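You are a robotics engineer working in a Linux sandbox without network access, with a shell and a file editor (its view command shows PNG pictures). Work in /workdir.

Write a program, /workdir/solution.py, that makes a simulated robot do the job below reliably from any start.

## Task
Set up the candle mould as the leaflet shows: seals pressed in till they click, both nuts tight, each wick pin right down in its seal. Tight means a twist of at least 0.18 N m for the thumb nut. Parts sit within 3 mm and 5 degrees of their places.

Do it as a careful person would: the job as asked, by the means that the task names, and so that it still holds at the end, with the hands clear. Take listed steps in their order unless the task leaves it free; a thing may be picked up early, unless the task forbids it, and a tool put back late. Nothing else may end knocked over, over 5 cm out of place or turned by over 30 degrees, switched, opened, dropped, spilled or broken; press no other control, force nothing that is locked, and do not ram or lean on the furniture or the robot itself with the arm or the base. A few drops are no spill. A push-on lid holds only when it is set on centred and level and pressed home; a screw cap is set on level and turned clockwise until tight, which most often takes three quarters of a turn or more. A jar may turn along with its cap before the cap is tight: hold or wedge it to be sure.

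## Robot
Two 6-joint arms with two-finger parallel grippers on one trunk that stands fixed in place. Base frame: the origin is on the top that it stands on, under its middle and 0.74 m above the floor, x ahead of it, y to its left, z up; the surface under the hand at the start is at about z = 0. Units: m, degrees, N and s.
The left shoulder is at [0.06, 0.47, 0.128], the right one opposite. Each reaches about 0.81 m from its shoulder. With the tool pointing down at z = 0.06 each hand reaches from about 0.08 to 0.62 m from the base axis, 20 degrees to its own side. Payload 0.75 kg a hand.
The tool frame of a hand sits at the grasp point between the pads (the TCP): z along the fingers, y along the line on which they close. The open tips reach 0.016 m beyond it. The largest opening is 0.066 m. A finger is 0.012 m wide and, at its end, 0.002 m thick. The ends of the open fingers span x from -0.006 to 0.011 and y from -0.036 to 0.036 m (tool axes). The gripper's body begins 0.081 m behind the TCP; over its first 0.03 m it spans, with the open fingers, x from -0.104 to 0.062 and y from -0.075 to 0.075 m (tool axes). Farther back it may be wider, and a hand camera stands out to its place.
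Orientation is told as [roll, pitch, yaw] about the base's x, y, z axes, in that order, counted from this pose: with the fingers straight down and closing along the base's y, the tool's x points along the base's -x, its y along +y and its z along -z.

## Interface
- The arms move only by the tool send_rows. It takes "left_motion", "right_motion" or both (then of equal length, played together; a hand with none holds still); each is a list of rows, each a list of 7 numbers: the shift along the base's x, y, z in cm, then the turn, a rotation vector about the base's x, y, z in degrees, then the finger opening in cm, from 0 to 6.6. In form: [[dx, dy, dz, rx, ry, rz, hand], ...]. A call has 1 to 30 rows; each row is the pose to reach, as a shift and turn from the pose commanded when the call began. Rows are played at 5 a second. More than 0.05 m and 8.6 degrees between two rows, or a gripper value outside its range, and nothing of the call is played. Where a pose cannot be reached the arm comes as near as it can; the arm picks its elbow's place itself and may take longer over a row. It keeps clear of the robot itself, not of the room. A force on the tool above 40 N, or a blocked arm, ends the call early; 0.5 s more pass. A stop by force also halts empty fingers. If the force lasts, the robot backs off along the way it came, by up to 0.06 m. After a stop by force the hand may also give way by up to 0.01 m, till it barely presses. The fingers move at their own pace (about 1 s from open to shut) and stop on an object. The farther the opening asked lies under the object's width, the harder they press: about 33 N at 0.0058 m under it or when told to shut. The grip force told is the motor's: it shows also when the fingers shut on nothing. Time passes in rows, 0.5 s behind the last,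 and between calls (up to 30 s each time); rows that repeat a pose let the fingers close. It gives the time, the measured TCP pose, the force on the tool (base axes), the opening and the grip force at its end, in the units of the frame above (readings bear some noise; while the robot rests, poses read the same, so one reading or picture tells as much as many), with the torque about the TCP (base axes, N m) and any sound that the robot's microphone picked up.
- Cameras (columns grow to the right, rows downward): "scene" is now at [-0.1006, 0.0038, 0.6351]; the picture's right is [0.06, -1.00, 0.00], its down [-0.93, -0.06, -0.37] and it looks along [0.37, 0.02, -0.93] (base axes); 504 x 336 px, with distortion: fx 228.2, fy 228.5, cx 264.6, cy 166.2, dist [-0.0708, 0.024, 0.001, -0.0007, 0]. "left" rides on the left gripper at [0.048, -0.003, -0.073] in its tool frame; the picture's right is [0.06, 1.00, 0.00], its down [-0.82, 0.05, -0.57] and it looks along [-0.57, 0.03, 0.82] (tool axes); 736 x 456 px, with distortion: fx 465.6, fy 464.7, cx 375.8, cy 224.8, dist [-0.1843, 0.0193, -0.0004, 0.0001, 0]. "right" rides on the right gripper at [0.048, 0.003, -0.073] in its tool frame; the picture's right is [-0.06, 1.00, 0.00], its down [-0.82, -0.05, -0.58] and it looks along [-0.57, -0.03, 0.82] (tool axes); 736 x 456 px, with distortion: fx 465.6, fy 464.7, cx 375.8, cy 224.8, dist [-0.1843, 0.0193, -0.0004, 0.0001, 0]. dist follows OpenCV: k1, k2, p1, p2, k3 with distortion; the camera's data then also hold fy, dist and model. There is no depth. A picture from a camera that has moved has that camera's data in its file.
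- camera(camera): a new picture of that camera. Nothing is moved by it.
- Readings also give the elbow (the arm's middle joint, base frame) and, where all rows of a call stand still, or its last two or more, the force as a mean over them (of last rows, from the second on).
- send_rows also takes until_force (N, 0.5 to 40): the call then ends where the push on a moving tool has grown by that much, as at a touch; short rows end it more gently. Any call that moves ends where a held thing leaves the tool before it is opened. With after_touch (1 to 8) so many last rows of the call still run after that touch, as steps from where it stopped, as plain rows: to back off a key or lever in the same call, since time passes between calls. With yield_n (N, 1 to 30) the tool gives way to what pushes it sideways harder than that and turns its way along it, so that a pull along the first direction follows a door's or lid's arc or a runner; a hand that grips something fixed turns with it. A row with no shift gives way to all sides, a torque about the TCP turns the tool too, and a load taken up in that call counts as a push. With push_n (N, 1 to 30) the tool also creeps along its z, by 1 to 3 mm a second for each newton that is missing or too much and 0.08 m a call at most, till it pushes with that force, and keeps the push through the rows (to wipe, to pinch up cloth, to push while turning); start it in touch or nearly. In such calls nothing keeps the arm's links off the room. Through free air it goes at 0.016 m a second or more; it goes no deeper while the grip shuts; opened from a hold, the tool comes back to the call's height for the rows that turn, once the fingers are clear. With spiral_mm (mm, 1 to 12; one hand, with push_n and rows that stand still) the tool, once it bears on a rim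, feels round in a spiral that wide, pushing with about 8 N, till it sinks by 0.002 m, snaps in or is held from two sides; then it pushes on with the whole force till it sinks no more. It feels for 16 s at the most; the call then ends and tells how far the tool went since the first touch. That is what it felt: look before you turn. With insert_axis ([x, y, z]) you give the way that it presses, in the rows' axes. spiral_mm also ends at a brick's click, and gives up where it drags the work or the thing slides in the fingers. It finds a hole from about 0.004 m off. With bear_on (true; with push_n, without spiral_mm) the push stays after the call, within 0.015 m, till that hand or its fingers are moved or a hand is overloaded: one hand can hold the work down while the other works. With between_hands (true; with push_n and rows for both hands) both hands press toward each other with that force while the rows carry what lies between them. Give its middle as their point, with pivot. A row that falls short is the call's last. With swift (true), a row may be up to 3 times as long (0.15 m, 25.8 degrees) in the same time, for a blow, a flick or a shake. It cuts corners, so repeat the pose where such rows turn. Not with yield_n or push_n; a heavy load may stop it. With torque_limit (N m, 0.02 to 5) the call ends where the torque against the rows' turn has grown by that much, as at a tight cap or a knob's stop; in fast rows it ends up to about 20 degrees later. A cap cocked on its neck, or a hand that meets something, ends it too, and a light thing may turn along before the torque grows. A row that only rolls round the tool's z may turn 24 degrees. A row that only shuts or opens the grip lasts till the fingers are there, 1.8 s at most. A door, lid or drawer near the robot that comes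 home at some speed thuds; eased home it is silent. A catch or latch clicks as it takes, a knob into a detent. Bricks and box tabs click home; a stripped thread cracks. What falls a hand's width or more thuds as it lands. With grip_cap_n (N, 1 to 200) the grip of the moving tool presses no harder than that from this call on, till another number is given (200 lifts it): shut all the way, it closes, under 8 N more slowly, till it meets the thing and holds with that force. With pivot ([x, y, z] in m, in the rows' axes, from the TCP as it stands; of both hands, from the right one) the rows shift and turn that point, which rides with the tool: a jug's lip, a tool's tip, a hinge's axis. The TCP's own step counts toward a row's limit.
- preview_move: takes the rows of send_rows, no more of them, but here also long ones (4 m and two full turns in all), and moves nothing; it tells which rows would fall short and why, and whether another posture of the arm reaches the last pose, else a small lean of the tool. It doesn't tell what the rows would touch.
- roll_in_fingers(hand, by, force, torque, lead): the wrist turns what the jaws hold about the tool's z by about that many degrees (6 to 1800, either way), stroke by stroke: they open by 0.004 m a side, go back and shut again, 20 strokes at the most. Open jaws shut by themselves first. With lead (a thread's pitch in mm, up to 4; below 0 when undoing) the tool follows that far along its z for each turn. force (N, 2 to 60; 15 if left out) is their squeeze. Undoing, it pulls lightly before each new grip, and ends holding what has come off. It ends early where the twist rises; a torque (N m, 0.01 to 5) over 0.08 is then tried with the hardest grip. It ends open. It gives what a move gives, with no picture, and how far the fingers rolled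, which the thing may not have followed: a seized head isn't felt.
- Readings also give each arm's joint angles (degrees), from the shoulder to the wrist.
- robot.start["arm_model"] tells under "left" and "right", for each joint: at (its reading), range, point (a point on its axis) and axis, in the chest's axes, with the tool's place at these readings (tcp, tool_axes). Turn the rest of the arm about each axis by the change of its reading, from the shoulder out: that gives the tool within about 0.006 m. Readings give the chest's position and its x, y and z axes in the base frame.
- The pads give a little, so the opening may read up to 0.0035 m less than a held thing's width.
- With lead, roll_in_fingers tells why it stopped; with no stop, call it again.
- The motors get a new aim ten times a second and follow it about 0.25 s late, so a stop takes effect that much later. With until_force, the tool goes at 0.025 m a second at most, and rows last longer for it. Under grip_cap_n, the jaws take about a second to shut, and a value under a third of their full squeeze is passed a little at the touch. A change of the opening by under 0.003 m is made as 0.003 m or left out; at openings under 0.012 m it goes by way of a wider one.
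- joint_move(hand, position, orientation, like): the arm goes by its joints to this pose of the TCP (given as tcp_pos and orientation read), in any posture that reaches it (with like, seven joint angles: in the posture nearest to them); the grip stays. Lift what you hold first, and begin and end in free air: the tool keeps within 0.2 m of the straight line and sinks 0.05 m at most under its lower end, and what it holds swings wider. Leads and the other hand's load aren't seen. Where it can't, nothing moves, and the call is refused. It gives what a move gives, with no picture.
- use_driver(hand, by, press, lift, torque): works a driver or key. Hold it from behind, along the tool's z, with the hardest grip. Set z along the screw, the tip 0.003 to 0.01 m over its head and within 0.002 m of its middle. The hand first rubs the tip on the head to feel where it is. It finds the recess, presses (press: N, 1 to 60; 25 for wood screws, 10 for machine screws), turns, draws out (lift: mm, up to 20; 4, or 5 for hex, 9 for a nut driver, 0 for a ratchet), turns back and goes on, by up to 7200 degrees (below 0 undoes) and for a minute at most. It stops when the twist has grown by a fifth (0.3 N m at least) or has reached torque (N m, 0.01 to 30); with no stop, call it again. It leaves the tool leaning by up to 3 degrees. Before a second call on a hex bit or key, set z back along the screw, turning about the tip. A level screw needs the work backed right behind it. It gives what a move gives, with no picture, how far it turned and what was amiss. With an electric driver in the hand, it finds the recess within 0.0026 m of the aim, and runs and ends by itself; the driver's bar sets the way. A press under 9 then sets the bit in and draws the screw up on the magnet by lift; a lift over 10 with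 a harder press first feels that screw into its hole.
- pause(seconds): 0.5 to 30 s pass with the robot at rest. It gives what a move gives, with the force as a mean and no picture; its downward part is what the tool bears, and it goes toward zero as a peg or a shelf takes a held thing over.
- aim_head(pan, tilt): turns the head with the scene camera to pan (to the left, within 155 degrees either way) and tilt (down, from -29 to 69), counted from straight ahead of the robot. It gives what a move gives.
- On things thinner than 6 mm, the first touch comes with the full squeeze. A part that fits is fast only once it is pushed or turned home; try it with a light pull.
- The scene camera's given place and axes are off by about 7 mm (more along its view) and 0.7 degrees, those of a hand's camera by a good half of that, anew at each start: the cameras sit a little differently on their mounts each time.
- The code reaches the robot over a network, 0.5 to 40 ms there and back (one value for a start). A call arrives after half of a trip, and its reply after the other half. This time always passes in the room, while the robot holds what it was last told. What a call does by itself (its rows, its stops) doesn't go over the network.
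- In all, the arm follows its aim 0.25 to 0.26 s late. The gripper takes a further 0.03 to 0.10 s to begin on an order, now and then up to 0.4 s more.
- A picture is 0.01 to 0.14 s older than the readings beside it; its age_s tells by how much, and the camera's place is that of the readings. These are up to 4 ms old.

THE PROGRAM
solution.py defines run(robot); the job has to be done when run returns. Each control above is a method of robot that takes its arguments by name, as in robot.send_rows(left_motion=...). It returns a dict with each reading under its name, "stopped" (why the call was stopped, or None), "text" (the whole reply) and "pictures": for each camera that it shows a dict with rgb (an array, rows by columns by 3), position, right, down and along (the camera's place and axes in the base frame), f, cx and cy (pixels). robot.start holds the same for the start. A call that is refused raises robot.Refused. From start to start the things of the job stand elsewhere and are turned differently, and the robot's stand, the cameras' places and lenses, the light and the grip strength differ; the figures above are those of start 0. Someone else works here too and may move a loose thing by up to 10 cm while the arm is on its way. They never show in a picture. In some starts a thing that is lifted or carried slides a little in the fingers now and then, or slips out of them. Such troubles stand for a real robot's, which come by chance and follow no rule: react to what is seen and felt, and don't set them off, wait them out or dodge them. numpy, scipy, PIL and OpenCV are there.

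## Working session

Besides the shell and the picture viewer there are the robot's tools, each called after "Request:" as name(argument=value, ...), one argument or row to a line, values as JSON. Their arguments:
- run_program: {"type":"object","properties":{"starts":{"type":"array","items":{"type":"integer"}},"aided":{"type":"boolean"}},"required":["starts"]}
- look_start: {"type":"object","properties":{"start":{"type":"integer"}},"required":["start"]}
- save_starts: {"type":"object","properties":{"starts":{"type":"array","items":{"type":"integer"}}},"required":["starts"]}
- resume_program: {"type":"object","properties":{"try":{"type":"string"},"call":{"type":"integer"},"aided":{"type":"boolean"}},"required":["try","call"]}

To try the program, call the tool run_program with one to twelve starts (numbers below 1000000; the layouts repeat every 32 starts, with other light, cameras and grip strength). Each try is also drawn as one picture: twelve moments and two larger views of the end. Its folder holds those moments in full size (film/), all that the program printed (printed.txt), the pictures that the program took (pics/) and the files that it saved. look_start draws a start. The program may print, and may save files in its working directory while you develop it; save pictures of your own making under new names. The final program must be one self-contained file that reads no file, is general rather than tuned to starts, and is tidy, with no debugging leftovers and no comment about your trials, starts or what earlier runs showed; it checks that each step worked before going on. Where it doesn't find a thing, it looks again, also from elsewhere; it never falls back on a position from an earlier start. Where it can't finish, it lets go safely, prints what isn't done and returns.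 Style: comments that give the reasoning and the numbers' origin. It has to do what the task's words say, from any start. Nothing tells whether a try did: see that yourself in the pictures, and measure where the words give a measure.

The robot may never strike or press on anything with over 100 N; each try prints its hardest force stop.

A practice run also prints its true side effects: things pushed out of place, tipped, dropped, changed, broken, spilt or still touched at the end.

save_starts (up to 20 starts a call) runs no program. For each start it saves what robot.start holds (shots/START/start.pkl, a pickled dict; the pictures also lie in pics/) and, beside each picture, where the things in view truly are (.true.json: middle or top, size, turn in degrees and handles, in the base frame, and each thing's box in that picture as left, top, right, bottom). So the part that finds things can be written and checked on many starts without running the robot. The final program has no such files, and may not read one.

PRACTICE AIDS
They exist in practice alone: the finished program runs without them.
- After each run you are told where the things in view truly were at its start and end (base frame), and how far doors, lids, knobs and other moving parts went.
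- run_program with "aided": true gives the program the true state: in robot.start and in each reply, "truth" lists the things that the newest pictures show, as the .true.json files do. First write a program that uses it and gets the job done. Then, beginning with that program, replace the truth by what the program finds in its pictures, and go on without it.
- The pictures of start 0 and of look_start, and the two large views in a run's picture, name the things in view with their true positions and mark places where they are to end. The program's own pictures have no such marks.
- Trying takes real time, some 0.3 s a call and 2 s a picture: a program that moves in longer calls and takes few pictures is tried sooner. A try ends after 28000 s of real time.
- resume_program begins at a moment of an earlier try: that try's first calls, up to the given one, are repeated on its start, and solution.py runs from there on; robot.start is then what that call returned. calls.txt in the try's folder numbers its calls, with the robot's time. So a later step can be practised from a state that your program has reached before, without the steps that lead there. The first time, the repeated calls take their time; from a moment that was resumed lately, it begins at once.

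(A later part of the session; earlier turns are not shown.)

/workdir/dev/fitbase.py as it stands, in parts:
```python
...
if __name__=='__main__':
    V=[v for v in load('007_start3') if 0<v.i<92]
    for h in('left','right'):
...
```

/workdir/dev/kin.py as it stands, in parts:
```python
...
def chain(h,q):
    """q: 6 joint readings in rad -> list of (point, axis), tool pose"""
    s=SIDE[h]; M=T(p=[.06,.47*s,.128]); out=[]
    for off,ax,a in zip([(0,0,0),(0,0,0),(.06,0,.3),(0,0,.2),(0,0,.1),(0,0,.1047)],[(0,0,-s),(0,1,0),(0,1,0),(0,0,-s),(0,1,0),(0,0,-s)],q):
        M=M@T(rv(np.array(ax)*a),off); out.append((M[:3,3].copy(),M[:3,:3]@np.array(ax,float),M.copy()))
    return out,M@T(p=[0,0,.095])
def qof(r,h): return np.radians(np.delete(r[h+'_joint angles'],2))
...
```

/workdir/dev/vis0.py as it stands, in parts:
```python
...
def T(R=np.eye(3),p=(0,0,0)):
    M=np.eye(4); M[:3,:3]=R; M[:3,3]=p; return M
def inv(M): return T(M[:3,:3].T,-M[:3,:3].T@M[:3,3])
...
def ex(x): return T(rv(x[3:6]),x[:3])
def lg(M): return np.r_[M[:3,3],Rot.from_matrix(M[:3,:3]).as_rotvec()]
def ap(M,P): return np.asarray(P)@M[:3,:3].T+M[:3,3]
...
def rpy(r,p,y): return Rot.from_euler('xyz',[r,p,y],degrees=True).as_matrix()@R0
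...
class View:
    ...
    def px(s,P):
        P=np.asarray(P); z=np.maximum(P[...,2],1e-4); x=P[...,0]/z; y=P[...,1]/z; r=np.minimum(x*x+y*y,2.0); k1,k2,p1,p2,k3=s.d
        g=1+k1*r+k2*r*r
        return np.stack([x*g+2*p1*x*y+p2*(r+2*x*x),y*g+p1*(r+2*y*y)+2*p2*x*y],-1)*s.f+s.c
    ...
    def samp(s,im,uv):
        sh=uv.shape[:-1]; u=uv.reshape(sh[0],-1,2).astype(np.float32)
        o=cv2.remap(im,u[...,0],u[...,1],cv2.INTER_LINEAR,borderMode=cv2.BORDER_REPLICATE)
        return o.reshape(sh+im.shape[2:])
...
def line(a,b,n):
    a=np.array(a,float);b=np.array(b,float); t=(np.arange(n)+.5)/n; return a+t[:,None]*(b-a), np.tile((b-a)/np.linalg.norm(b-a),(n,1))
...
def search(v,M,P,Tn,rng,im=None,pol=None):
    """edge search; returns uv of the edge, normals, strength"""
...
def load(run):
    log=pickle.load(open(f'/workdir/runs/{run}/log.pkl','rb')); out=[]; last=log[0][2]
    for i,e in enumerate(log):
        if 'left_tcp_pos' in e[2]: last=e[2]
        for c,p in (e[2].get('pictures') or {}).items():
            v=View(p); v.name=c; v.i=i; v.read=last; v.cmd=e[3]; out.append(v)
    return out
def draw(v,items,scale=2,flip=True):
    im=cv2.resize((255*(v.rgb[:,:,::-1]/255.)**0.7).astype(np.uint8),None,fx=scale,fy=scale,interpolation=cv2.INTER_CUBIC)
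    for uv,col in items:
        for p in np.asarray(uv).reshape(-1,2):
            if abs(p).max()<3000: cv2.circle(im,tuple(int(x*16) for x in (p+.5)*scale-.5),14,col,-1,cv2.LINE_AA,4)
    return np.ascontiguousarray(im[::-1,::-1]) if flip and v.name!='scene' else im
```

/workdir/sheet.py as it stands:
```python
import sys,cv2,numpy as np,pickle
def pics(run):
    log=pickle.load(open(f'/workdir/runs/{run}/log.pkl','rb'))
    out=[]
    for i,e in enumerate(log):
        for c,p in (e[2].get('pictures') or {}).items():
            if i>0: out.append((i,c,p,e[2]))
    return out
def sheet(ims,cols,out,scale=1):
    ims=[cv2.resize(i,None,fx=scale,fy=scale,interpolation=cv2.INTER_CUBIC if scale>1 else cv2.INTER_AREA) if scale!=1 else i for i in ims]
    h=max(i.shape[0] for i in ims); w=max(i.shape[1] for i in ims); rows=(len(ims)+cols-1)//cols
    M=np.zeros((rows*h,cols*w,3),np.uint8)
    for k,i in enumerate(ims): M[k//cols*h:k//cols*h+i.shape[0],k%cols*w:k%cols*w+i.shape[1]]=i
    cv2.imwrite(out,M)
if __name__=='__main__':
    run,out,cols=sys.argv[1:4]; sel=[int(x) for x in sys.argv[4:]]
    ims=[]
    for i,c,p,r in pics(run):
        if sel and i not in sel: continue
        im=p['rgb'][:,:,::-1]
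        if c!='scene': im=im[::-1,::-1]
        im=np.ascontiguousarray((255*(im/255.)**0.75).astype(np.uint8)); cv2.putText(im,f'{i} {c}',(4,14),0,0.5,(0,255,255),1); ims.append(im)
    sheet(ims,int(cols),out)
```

View /workdir/v/a.png

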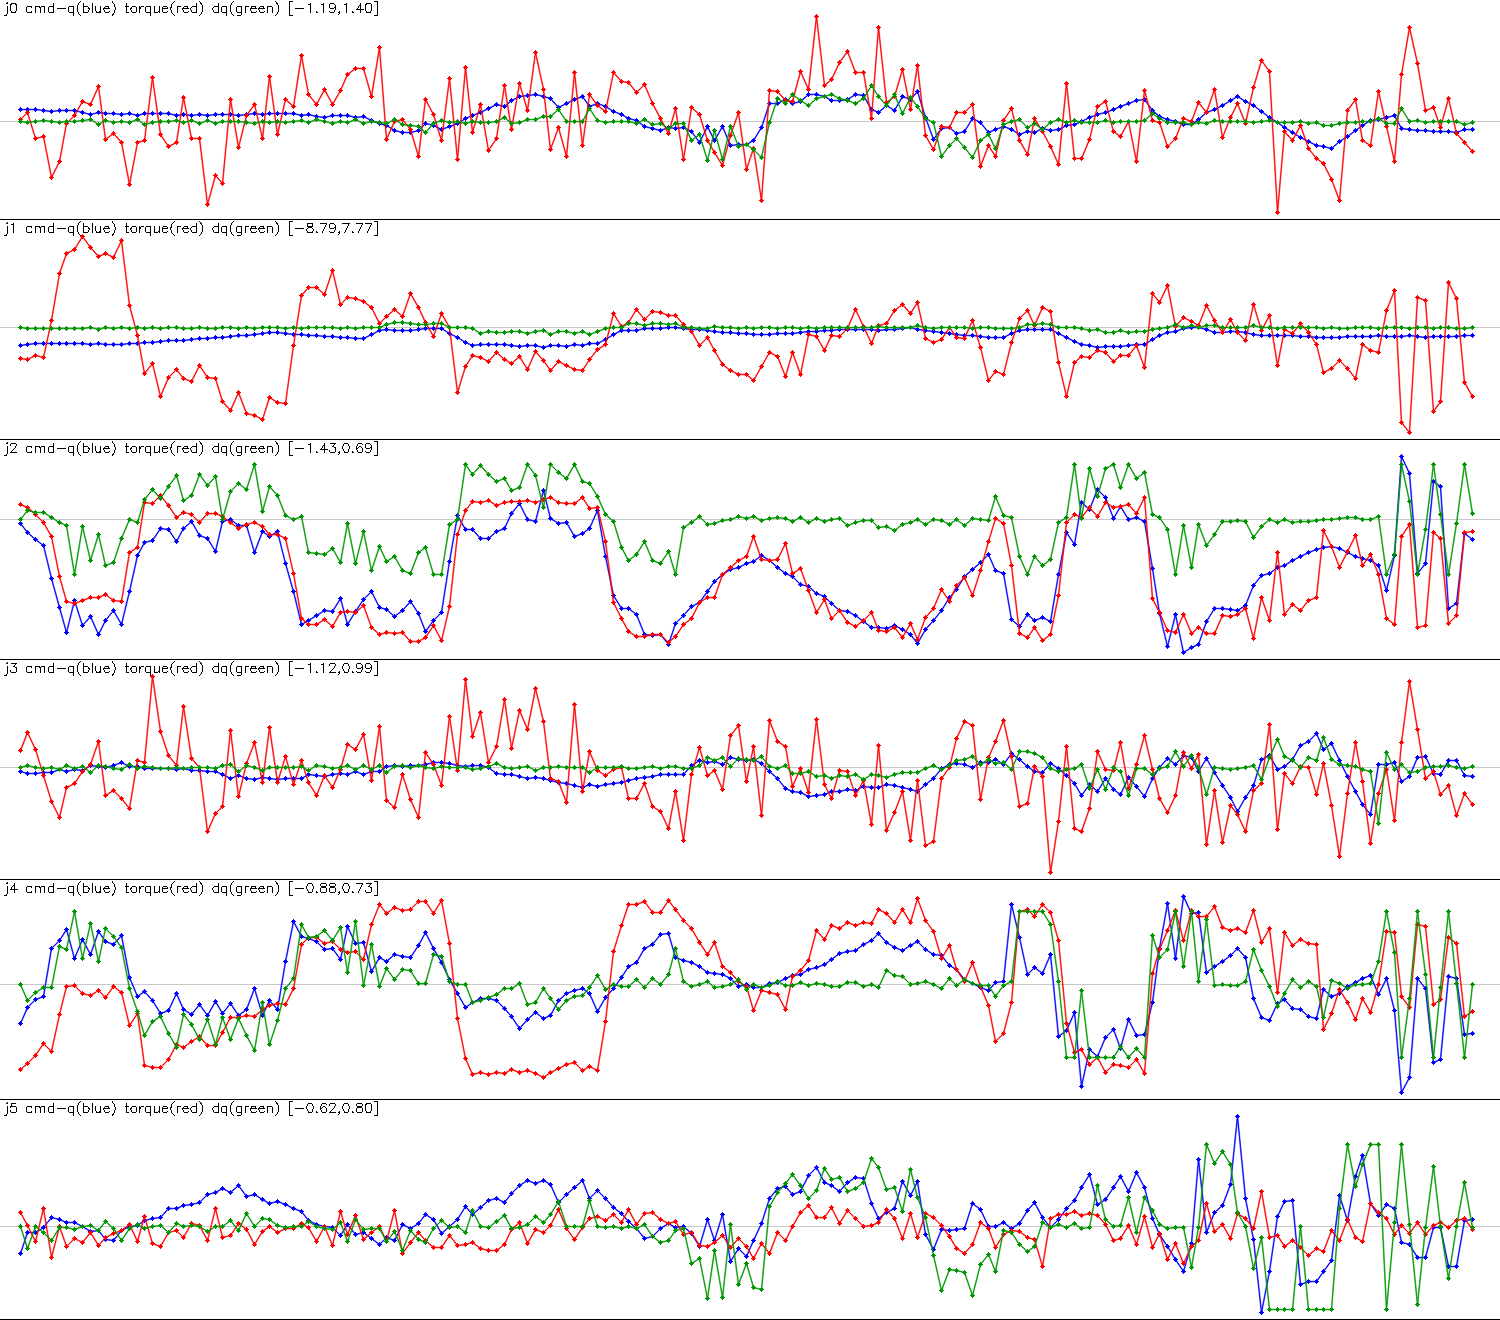

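```bash
cd /workdir/dev && cat > fing0.py <<'E'
import sys; sys.path.insert(0,'/workdir')
from kin import *
from sheet import sheet
V={v.i:v for v in load('007_start3')}
ims=[]
for i in (4,113,117,119):
    v=V[i]; im=cv2.resize((255*(v.rgb[:,:,::-1]/255.)**0.5).astype(np.uint8),None,fx=1.3,fy=1.3,interpolation=cv2.INTER_CUBIC)
    for x in range(0,736,50): cv2.line(im,(int(x*1.3),0),(int(x*1.3),8),(0,255,255)); cv2.putText(im,str(x),(int(x*1.3),20),0,.4,(0,255,255))
    for y in range(0,456,50): cv2.line(im,(0,int(y*1.3)),(8,int(y*1.3)),(0,255,255)); cv2.putText(im,str(y),(10,int(y*1.3)+4),0,.4,(0,255,255))
    ims.append(im)
sheet(ims,2,'/workdir/v/a.png')
# the left gripper seen from the right camera, rectified on the tool's planes
dq={'left':np.radians([.13,.02,.04,0,-.31,4.76]),'right':np.radians([.98,.27,-.04,-2.21,-.57,1.81])}
def tool(v,h): return chain(h,qof(v.read,h)+dq[h])[1]
ims=[]
for i,ax in((95,0),(99,1),(108,1)):
    v=V[i]; Mn=inv(T(rpy(*v.read['right_orientation']),v.read['right_tcp_pos']))@v.T
    C=tool(v,'right')@Mn@ex(np.r_[.0049,.002,-.0022,np.radians([-.17,-.16,-.14])]); M=inv(C)@tool(v,'left'); print(inv(M)[:3,3])
    a,z=np.meshgrid(np.arange(-.12,.09,.00033),np.arange(-.24,.03,.00033)); P=np.zeros(a.shape+(3,)); P[...,ax]=a; P[...,2]=z
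    im=(255*(v.samp(v.rgb,v.px(ap(M,P)))[:,:,::-1]/255.)**.55).astype(np.uint8)
    for x in range(-120,90,20): c=int((x+120)/.33); cv2.line(im,(c,0),(c,900),(0,255,255),1); cv2.putText(im,str(x),(c,12),0,.4,(0,0,255))
    for y in range(-240,30,20): c=int((y+240)/.33); cv2.line(im,(0,c),(900,c),(0,255,255),1); cv2.putText(im,str(y),(0,c),0,.4,(0,0,255))
    ims.append(im)
sheet(ims,3,'/workdir/v/b.png')
E
python3 fing0.py
```

```text
[ 0.03328903 -0.30862166 -0.08448578]
[-0.30700096 -0.03681577 -0.08371383]
[-0.30542406 -0.0343907  -0.08466114]
```

View /workdir/v/a.png

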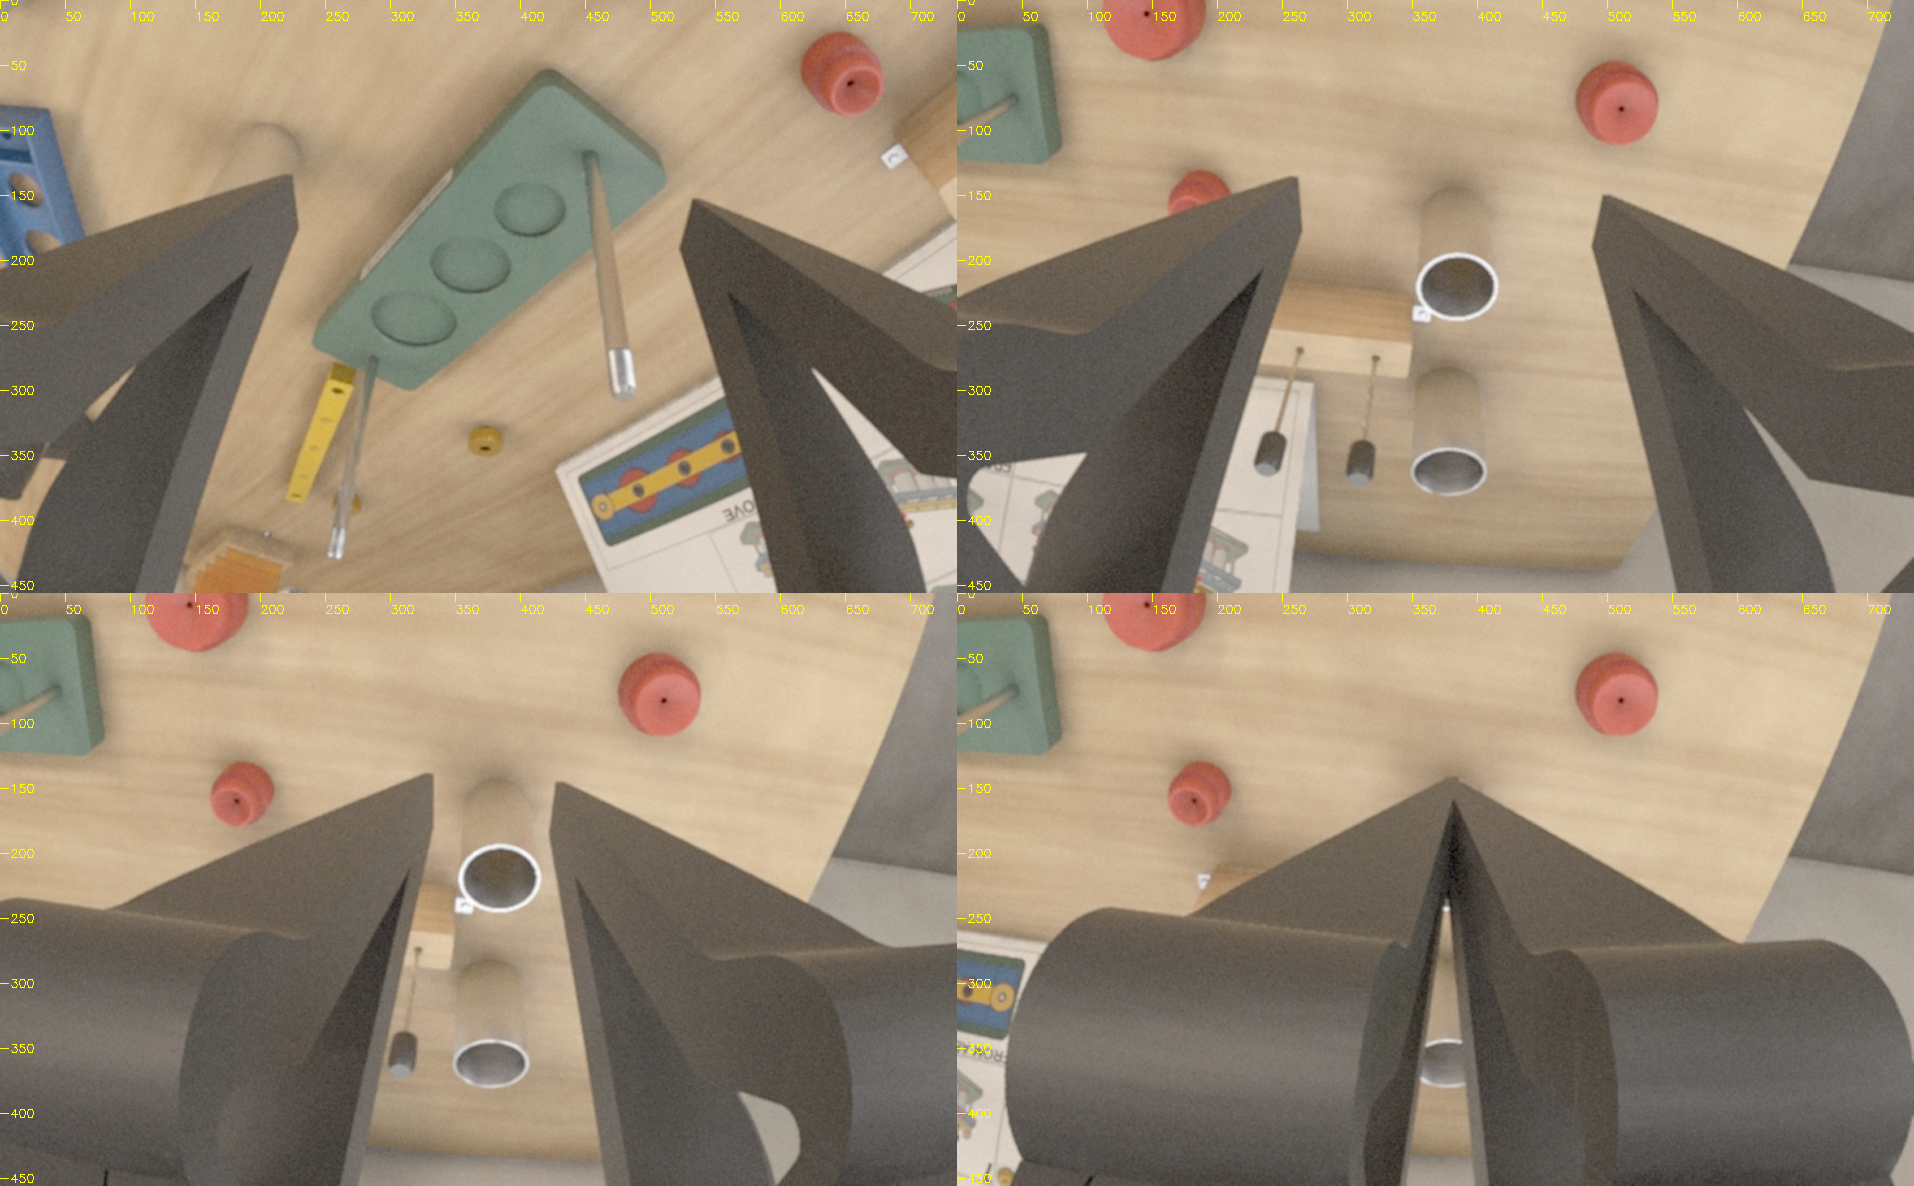

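View /workdir/v/b.png

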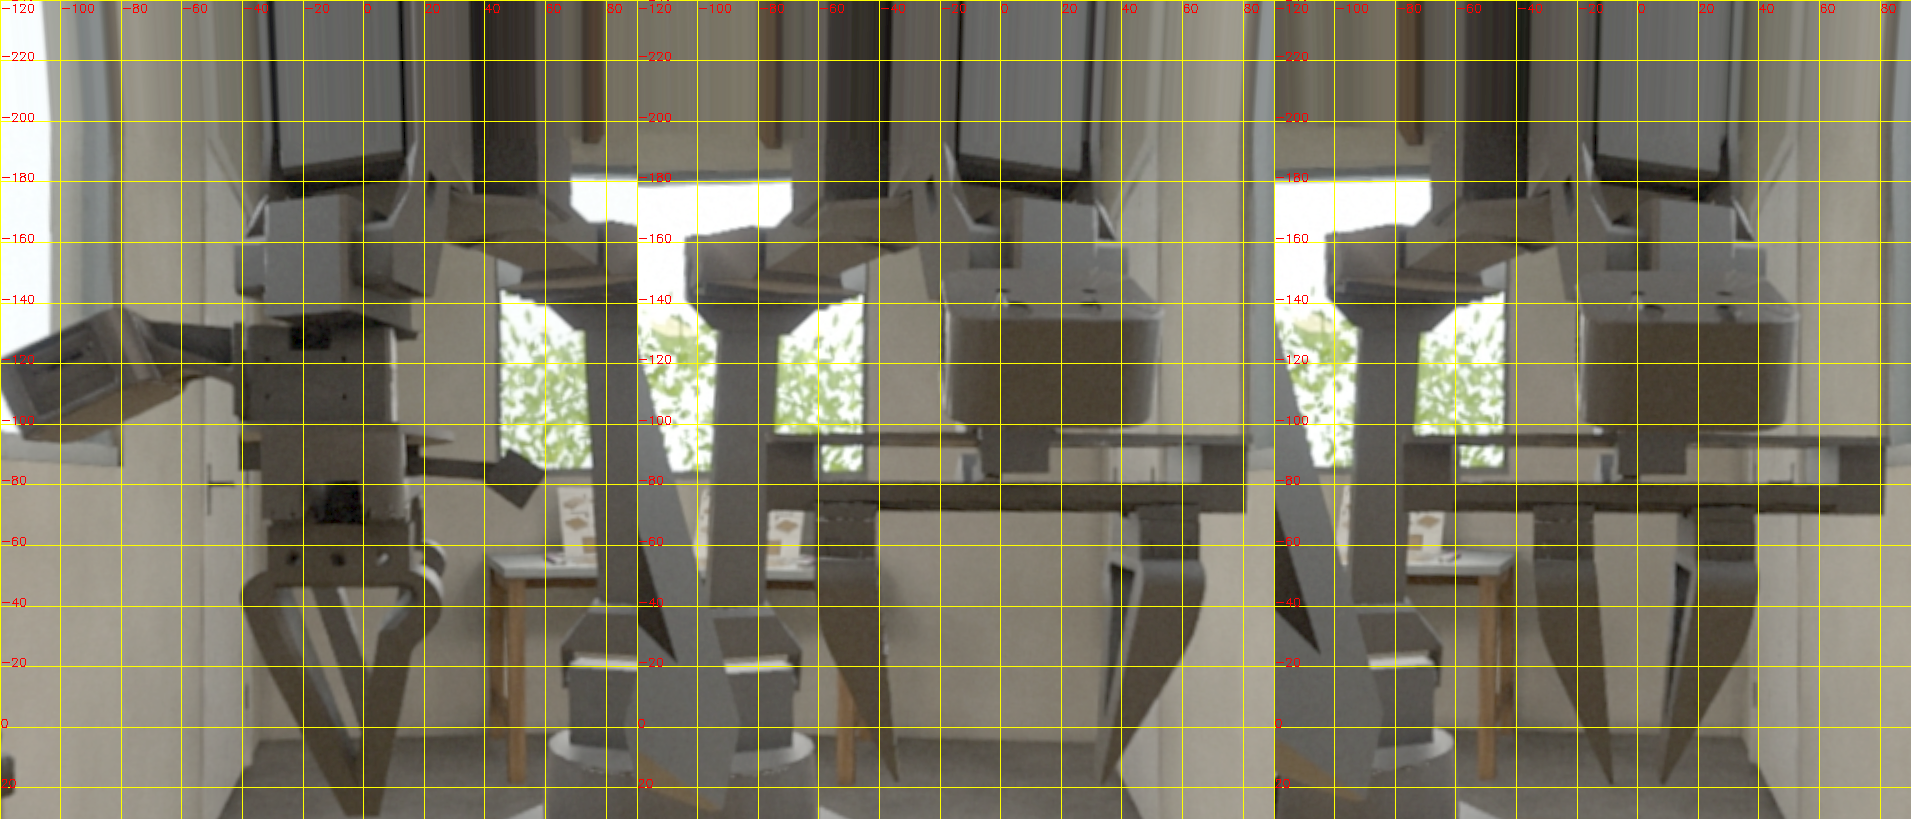

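```bash
cd /workdir/dev && cat > fing1.py <<'E'
import sys; sys.path.insert(0,'/workdir')
from kin import *
from sheet import sheet
np.set_printoptions(linewidth=200,suppress=True,precision=2)
V=[]
for s in range(32):
    d=pickle.load(open(f'/workdir/shots/{s}/start.pkl','rb'))
    for h in('left','right'):
        v=View(d['pictures'][h]); v.name=h; v.read=d; v.key=(s,h); V.append(v)
V+=[v for v in load('007_start3') if v.i in(113,115,117)]
for v in V:
    if not hasattr(v,'key'): v.key=(3,'left')
    h=v.name; v.Mn=inv(T(rpy(*v.read[h+'_orientation']),v.read[h+'_tcp_pos']))@v.T; v.o=v.read[h+'_opening']
for v in V[:64:7]: print(v.key,np.round(v.Mn[:3,3]*1000,1),np.degrees(lg(v.Mn)[3:]),v.f,v.c,v.d)
N={}
for v in V[:64]: N[v.key]=v.Mn
# vertices for the finger on +y, y measured from half the opening
X=np.array([[6,0,17],[-6,0,17],[-22,3.5,-25],[6,1.5,17],[19,16,-20]])*1e-3
def model(X,o):
    E=[]
    for s in(1,-1):
        Y=(X+[0,o/2,0])*[1,s,1]
        f=lambda a,b,n,t0=.12,t1=.88:line(*( (a+(b-a)*t0,a+(b-a)*t1) if s>0 else (a+(b-a)*t1,a+(b-a)*t0)),n)
        E+=[f(Y[0],Y[1],8),f(Y[1],Y[2],24,.04,1),f(Y[4],Y[3],24,0,.96)]
    return np.vstack([e[0] for e in E]),np.vstack([e[1] for e in E])
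mx={k:np.zeros(6) for k in N}
def M_(v,x): return inv(N[v.key]@ex(x))
def meas(v,rng):
    P,Tn=model(X,v.o); v.lim=cv2.GaussianBlur(v.rgb.astype(np.float32).mean(2),(0,0),.8)
    v.q,v.n,g=search(v,M_(v,mx[v.key]),P,Tn,rng,im=v.lim,pol=np.full(len(P),POL)); v.wt=np.minimum(g/6,1)
def res(v,x,X): return v.wt*((v.px(ap(M_(v,x),model(X,v.o)[0]))-v.q)*v.n).sum(1)
POL=1
PR=np.array([.003]*3+[.005]*3)
for it,rng in enumerate([40,30,20,12,8,5,3,3,2,2]):
    A=np.eye(15)/.003**2*.01;b=np.zeros(15)
    blocks={}
    for v in V:
        meas(v,rng)
    for inner in range(3):
        A=np.eye(15)/.003**2;b=np.zeros(15); blocks={k:[np.diag(np.r_[1/PR**2,np.zeros(15)]),np.r_[mx[k]/PR**2,np.zeros(15)]] for k in N}
        for v in V:
            f=lambda z:res(v,mx[v.key]+z[:6],X+z[6:].reshape(5,3)); r=f(np.zeros(21)); J=np.array([(f(e*1e-6)-r)/1e-6 for e in np.eye(21)]).T
            w=1/(1+(r/max(rng/3,.5))**2)/max(rng/3,1)**2; blocks[v.key][0]+=J.T@(J*w[:,None]); blocks[v.key][1]+=J.T@(w*r)
        for H,g in blocks.values():
            K=H[6:,:6]@np.linalg.inv(H[:6,:6]); A+=H[6:,6:]-K@H[:6,6:]; b+=g[6:]-K@g[:6]
        d=-np.linalg.solve(A,b); X=X+d.reshape(5,3)
        for k,(H,g) in blocks.items(): mx[k]=mx[k]-np.linalg.solve(H[:6,:6],g[:6]+H[:6,6:]@d)
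    print(rng,(X*1000).ravel(),np.mean([np.median(abs(res(v,mx[v.key],X))) for v in V]),np.mean([v.wt.mean() for v in V]))
a=np.array(list(mx.values())); print(a.mean(0)*[1e3,1e3,1e3,57,57,57],a.std(0)*[1e3,1e3,1e3,57,57,57],abs(a).max(0)*[1e3,1e3,1e3,57,57,57])
for h in('left','right'): print(mx[(3,h)]*[1e3,1e3,1e3,57,57,57])
sheet([draw(v,[(v.px(ap(M_(v,mx[v.key]),model(X,v.o)[0])),(0,0,255))],1,False) for v in V[:3]+V[-3:]],2,'/workdir/v/a.png')
E
python3 fing1.py
```

```text
(0, 'left') [ 46.8  -2.4 -73.3] [-27.96 -26.4   83.64] [465.6 464.7] [375.8 224.8] [-0.18  0.02 -0.    0.    0.  ]
(3, 'right') [ 47.6   3.  -72.3] [-26.98 -28.51  90.21] [465.6 464.7] [375.8 224.8] [-0.18  0.02 -0.    0.    0.  ]
(7, 'left') [ 48.3  -3.6 -72.9] [-28.05 -26.45  83.72] [465.6 464.7] [375.8 224.8] [-0.18  0.02 -0.    0.    0.  ]
(10, 'right') [ 47.1   2.6 -72.3] [-26.92 -28.56  90.22] [465.6 464.7] [375.8 224.8] [-0.18  0.02 -0.    0.    0.  ]
(14, 'left') [ 47.2  -1.9 -73.2] [-28.12 -26.5   83.63] [465.6 464.7] [375.8 224.8] [-0.18  0.02 -0.    0.    0.  ]
(17, 'right') [ 48.1   3.  -72.5] [-26.99 -28.51  90.32] [465.6 464.7] [375.8 224.8] [-0.18  0.02 -0.    0.    0.  ]
(21, 'left') [ 47.3  -2.2 -73.3] [-27.92 -26.43  83.65] [465.6 464.7] [375.8 224.8] [-0.18  0.02 -0.    0.    0.  ]
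(24, 'right') [ 47.7   3.  -72.6] [-26.9  -28.54  90.31] [465.6 464.7] [375.8 224.8] [-0.18  0.02 -0.    0.    0.  ]
(28, 'left') [ 48.3  -3.7 -73.3] [-28.1  -26.45  83.73] [465.6 464.7] [375.8 224.8] [-0.18  0.02 -0.    0.    0.  ]
(31, 'right') [ 47.5   3.  -72. ] [-26.89 -28.53  90.12] [465.6 464.7] [375.8 224.8] [-0.18  0.02 -0.    0.    0.  ]
40 [  6.36  -0.09  20.08  -2.66  -2.01  20.34 -19.67   0.65 -27.43   8.48   2.67  18.51  20.83  15.28 -22.42] 2.3088182271204403 0.44934547
30 [  7.15  -2.58  18.15  -1.5   -3.24  18.79 -18.19  -0.42 -28.58   8.83   4.62  19.    22.25  12.34 -24.05] 1.6875680900391177 0.427555
20 [  7.23  -4.71  14.37  -0.63  -3.82  16.38 -19.24  -0.25 -28.74   8.47   6.74  18.98  23.01  11.21 -24.98] 1.1361747893038703 0.3968502
12 [  6.53  -5.72  11.16  -0.76  -3.61  16.02 -19.76  -0.21 -28.79   8.17   8.07  18.7   23.86   9.83 -26.14] 0.6303421208300836 0.35535648
8 [  6.1   -5.85  10.19  -1.32  -3.18  17.43 -18.52  -0.89 -29.63   7.89   8.84  18.76  24.44   8.85 -26.89] 0.38646113528559956 0.31796005
5 [  6.43  -5.92  10.18  -1.59  -3.02  17.85 -17.6   -1.34 -30.43   7.24  10.67  19.46  25.41   7.59 -28.74] 0.21396847494437793 0.27406517
3 [  6.62  -5.99  10.18  -1.67  -3.    17.71 -16.84  -1.72 -30.97   6.7   11.4   20.48  26.61   6.52 -31.47] 0.0990472099600274 0.22289598
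3 [  6.69  -5.97  10.25  -1.87  -2.94  17.69 -16.36  -1.97 -31.58   6.64  11.98  20.33  26.79   5.89 -31.55] 0.09784324331171826 0.223396
2 [  6.7   -5.92  10.27  -1.88  -2.97  17.49 -15.81  -2.17 -31.41   6.76  11.71  20.01  26.33   5.33 -30.02] 0.04546678548166518 0.18760888
2 [  6.76  -5.86  10.43  -1.55  -3.15  17.05 -15.56  -2.28 -31.55   6.8   11.72  19.82  26.15   4.96 -29.3 ] 0.043666008176705635 0.18644273
[ 0.18  0.02  0.01 -0.    0.01  0.01] [2.27 2.13 2.88 0.13 0.06 0.14] [6.03 5.53 8.02 0.62 0.21 0.41]
[-0.69 -3.27  5.05  0.12 -0.06 -0.16]
[ 1.67  2.65  1.36  0.   -0.01  0.27]
```

View /workdir/v/a.png

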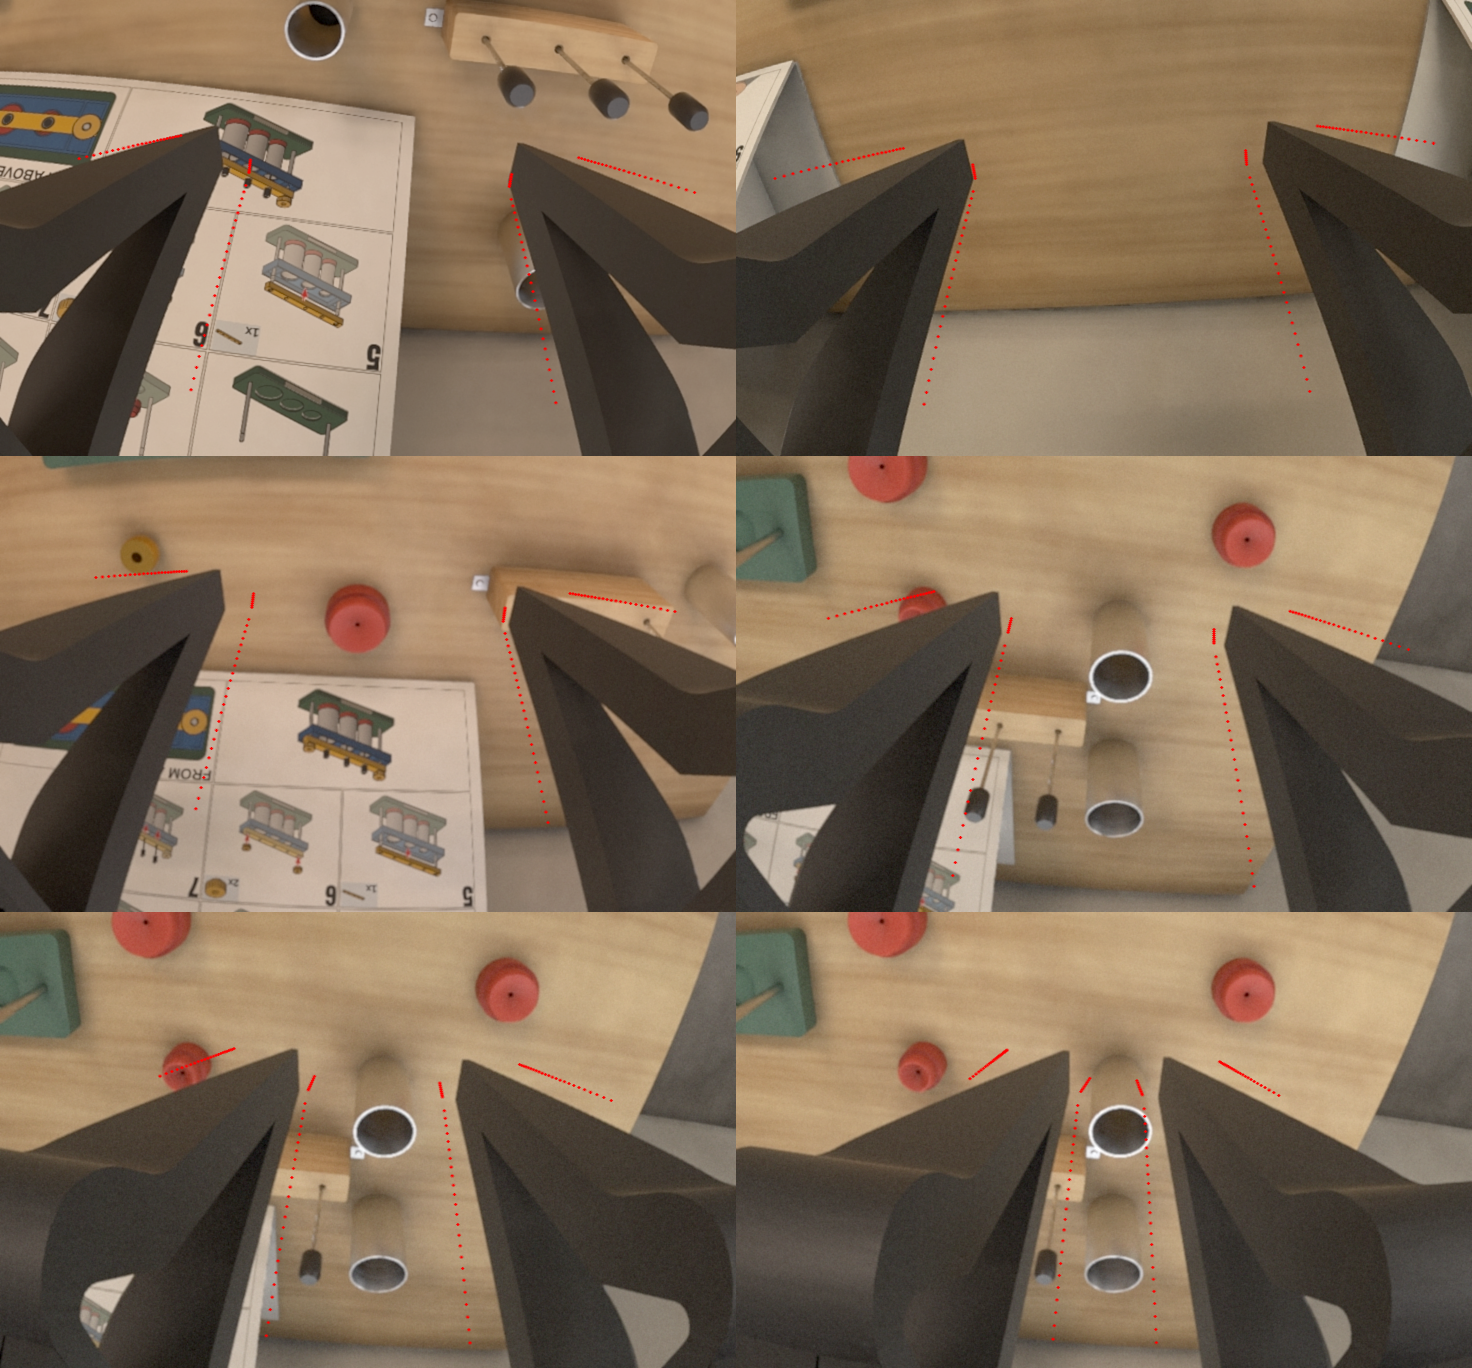

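```bash
cd /workdir/dev && sed -i 's/^POL=1/POL=-1/; s/^for v in V\[:64:7\].*$//' fing1.py && sed -i 's/^mx={k/for h in("left","right"):\n    a=np.array([lg(N[k]) for k in N if k[1]==h]); print(a.mean(0)*[1e3,1e3,1e3,57.296,57.296,57.296],a.std(0)*[1e3,1e3,1e3,57,57,57]); print(np.round(a.mean(0),4).tolist())\n    for k in N:\n        if k[1]==h: N[k]=ex(a.mean(0))\nmx={k/' fing1.py && python3 fing1.py
```

```text
[ 47.78  -2.79 -73.28 -28.09 -26.44  83.63] [0.67 0.94 0.16 0.06 0.06 0.06]
[0.0478, -0.0028, -0.0733, -0.4902, -0.4614, 1.4596]
[ 47.62   2.93 -72.25 -26.88 -28.53  90.21] [0.53 0.2  0.74 0.06 0.06 0.07]
[0.0476, 0.0029, -0.0722, -0.4691, -0.4979, 1.5744]
40 [  6.56  -0.53  18.42  -2.86  -0.01  14.73 -17.54   3.83 -25.68  10.24   3.03  11.88  18.44  19.35 -25.37] 1.7114127050438277 0.98592526
30 [  7.64  -0.7   16.84  -1.03  -0.53  17.16 -16.39   3.68 -24.74   9.96   4.41  10.49  17.15  21.67 -26.73] 0.7522813318798329 0.9692274
20 [  8.39  -0.39  17.01  -1.45  -0.27  17.49 -16.46   3.82 -24.36   9.99   5.8    9.02  17.4   22.94 -28.91] 0.4222674936011067 0.94356704
12 [  9.13  -0.15  17.6   -1.67  -0.11  17.93 -16.66   3.98 -24.29  10.31   7.07   6.88  17.91  23.84 -31.33] 0.2294800201196676 0.91325194
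8 [  9.3   -0.02  17.88  -1.72  -0.05  17.99 -17.02   4.12 -25.17  10.44   7.21   6.36  18.24  24.01 -32.53] 0.15583073197618028 0.8851938
5 [  8.63   0.03  18.    -1.7   -0.04  17.98 -18.31   4.51 -28.75  10.26   6.79   7.35  18.57  24.47 -33.92] 0.1106783830508709 0.87374014
3 [  6.71   0.02  17.98  -1.67  -0.06  17.89 -20.41   5.14 -34.44   9.86   5.95   9.37  19.01  25.16 -35.86] 0.07982237880106172 0.8620332
3 [  6.43  -0.04  17.76  -1.68  -0.03  17.91 -21.45   5.43 -37.1    9.59   5.5   10.56  18.95  24.99 -35.58] 0.07858356479943535 0.8524653
2 [  6.35  -0.01  17.8   -1.68  -0.03  17.89 -21.58   5.45 -37.52   9.4    5.21  11.34  18.85  24.91 -35.24] 0.07438019346523182 0.8517817
2 [  6.13  -0.03  17.75  -1.68  -0.02  17.87 -21.64   5.47 -37.68   9.34   5.08  11.65  18.81  24.86 -35.08] 0.07301505628790493 0.85323405
[ 0.24 -0.01 -0.01 -0.01  0.01 -0.01] [2.14 2.3  4.52 0.21 0.27 0.27] [ 5.19  7.26 10.95  0.75  0.69  1.03]
[-1.11 -2.02  0.41  0.34  0.32 -0.12]
[ 3.63  1.12 -2.06 -0.22 -0.15 -0.23]
```

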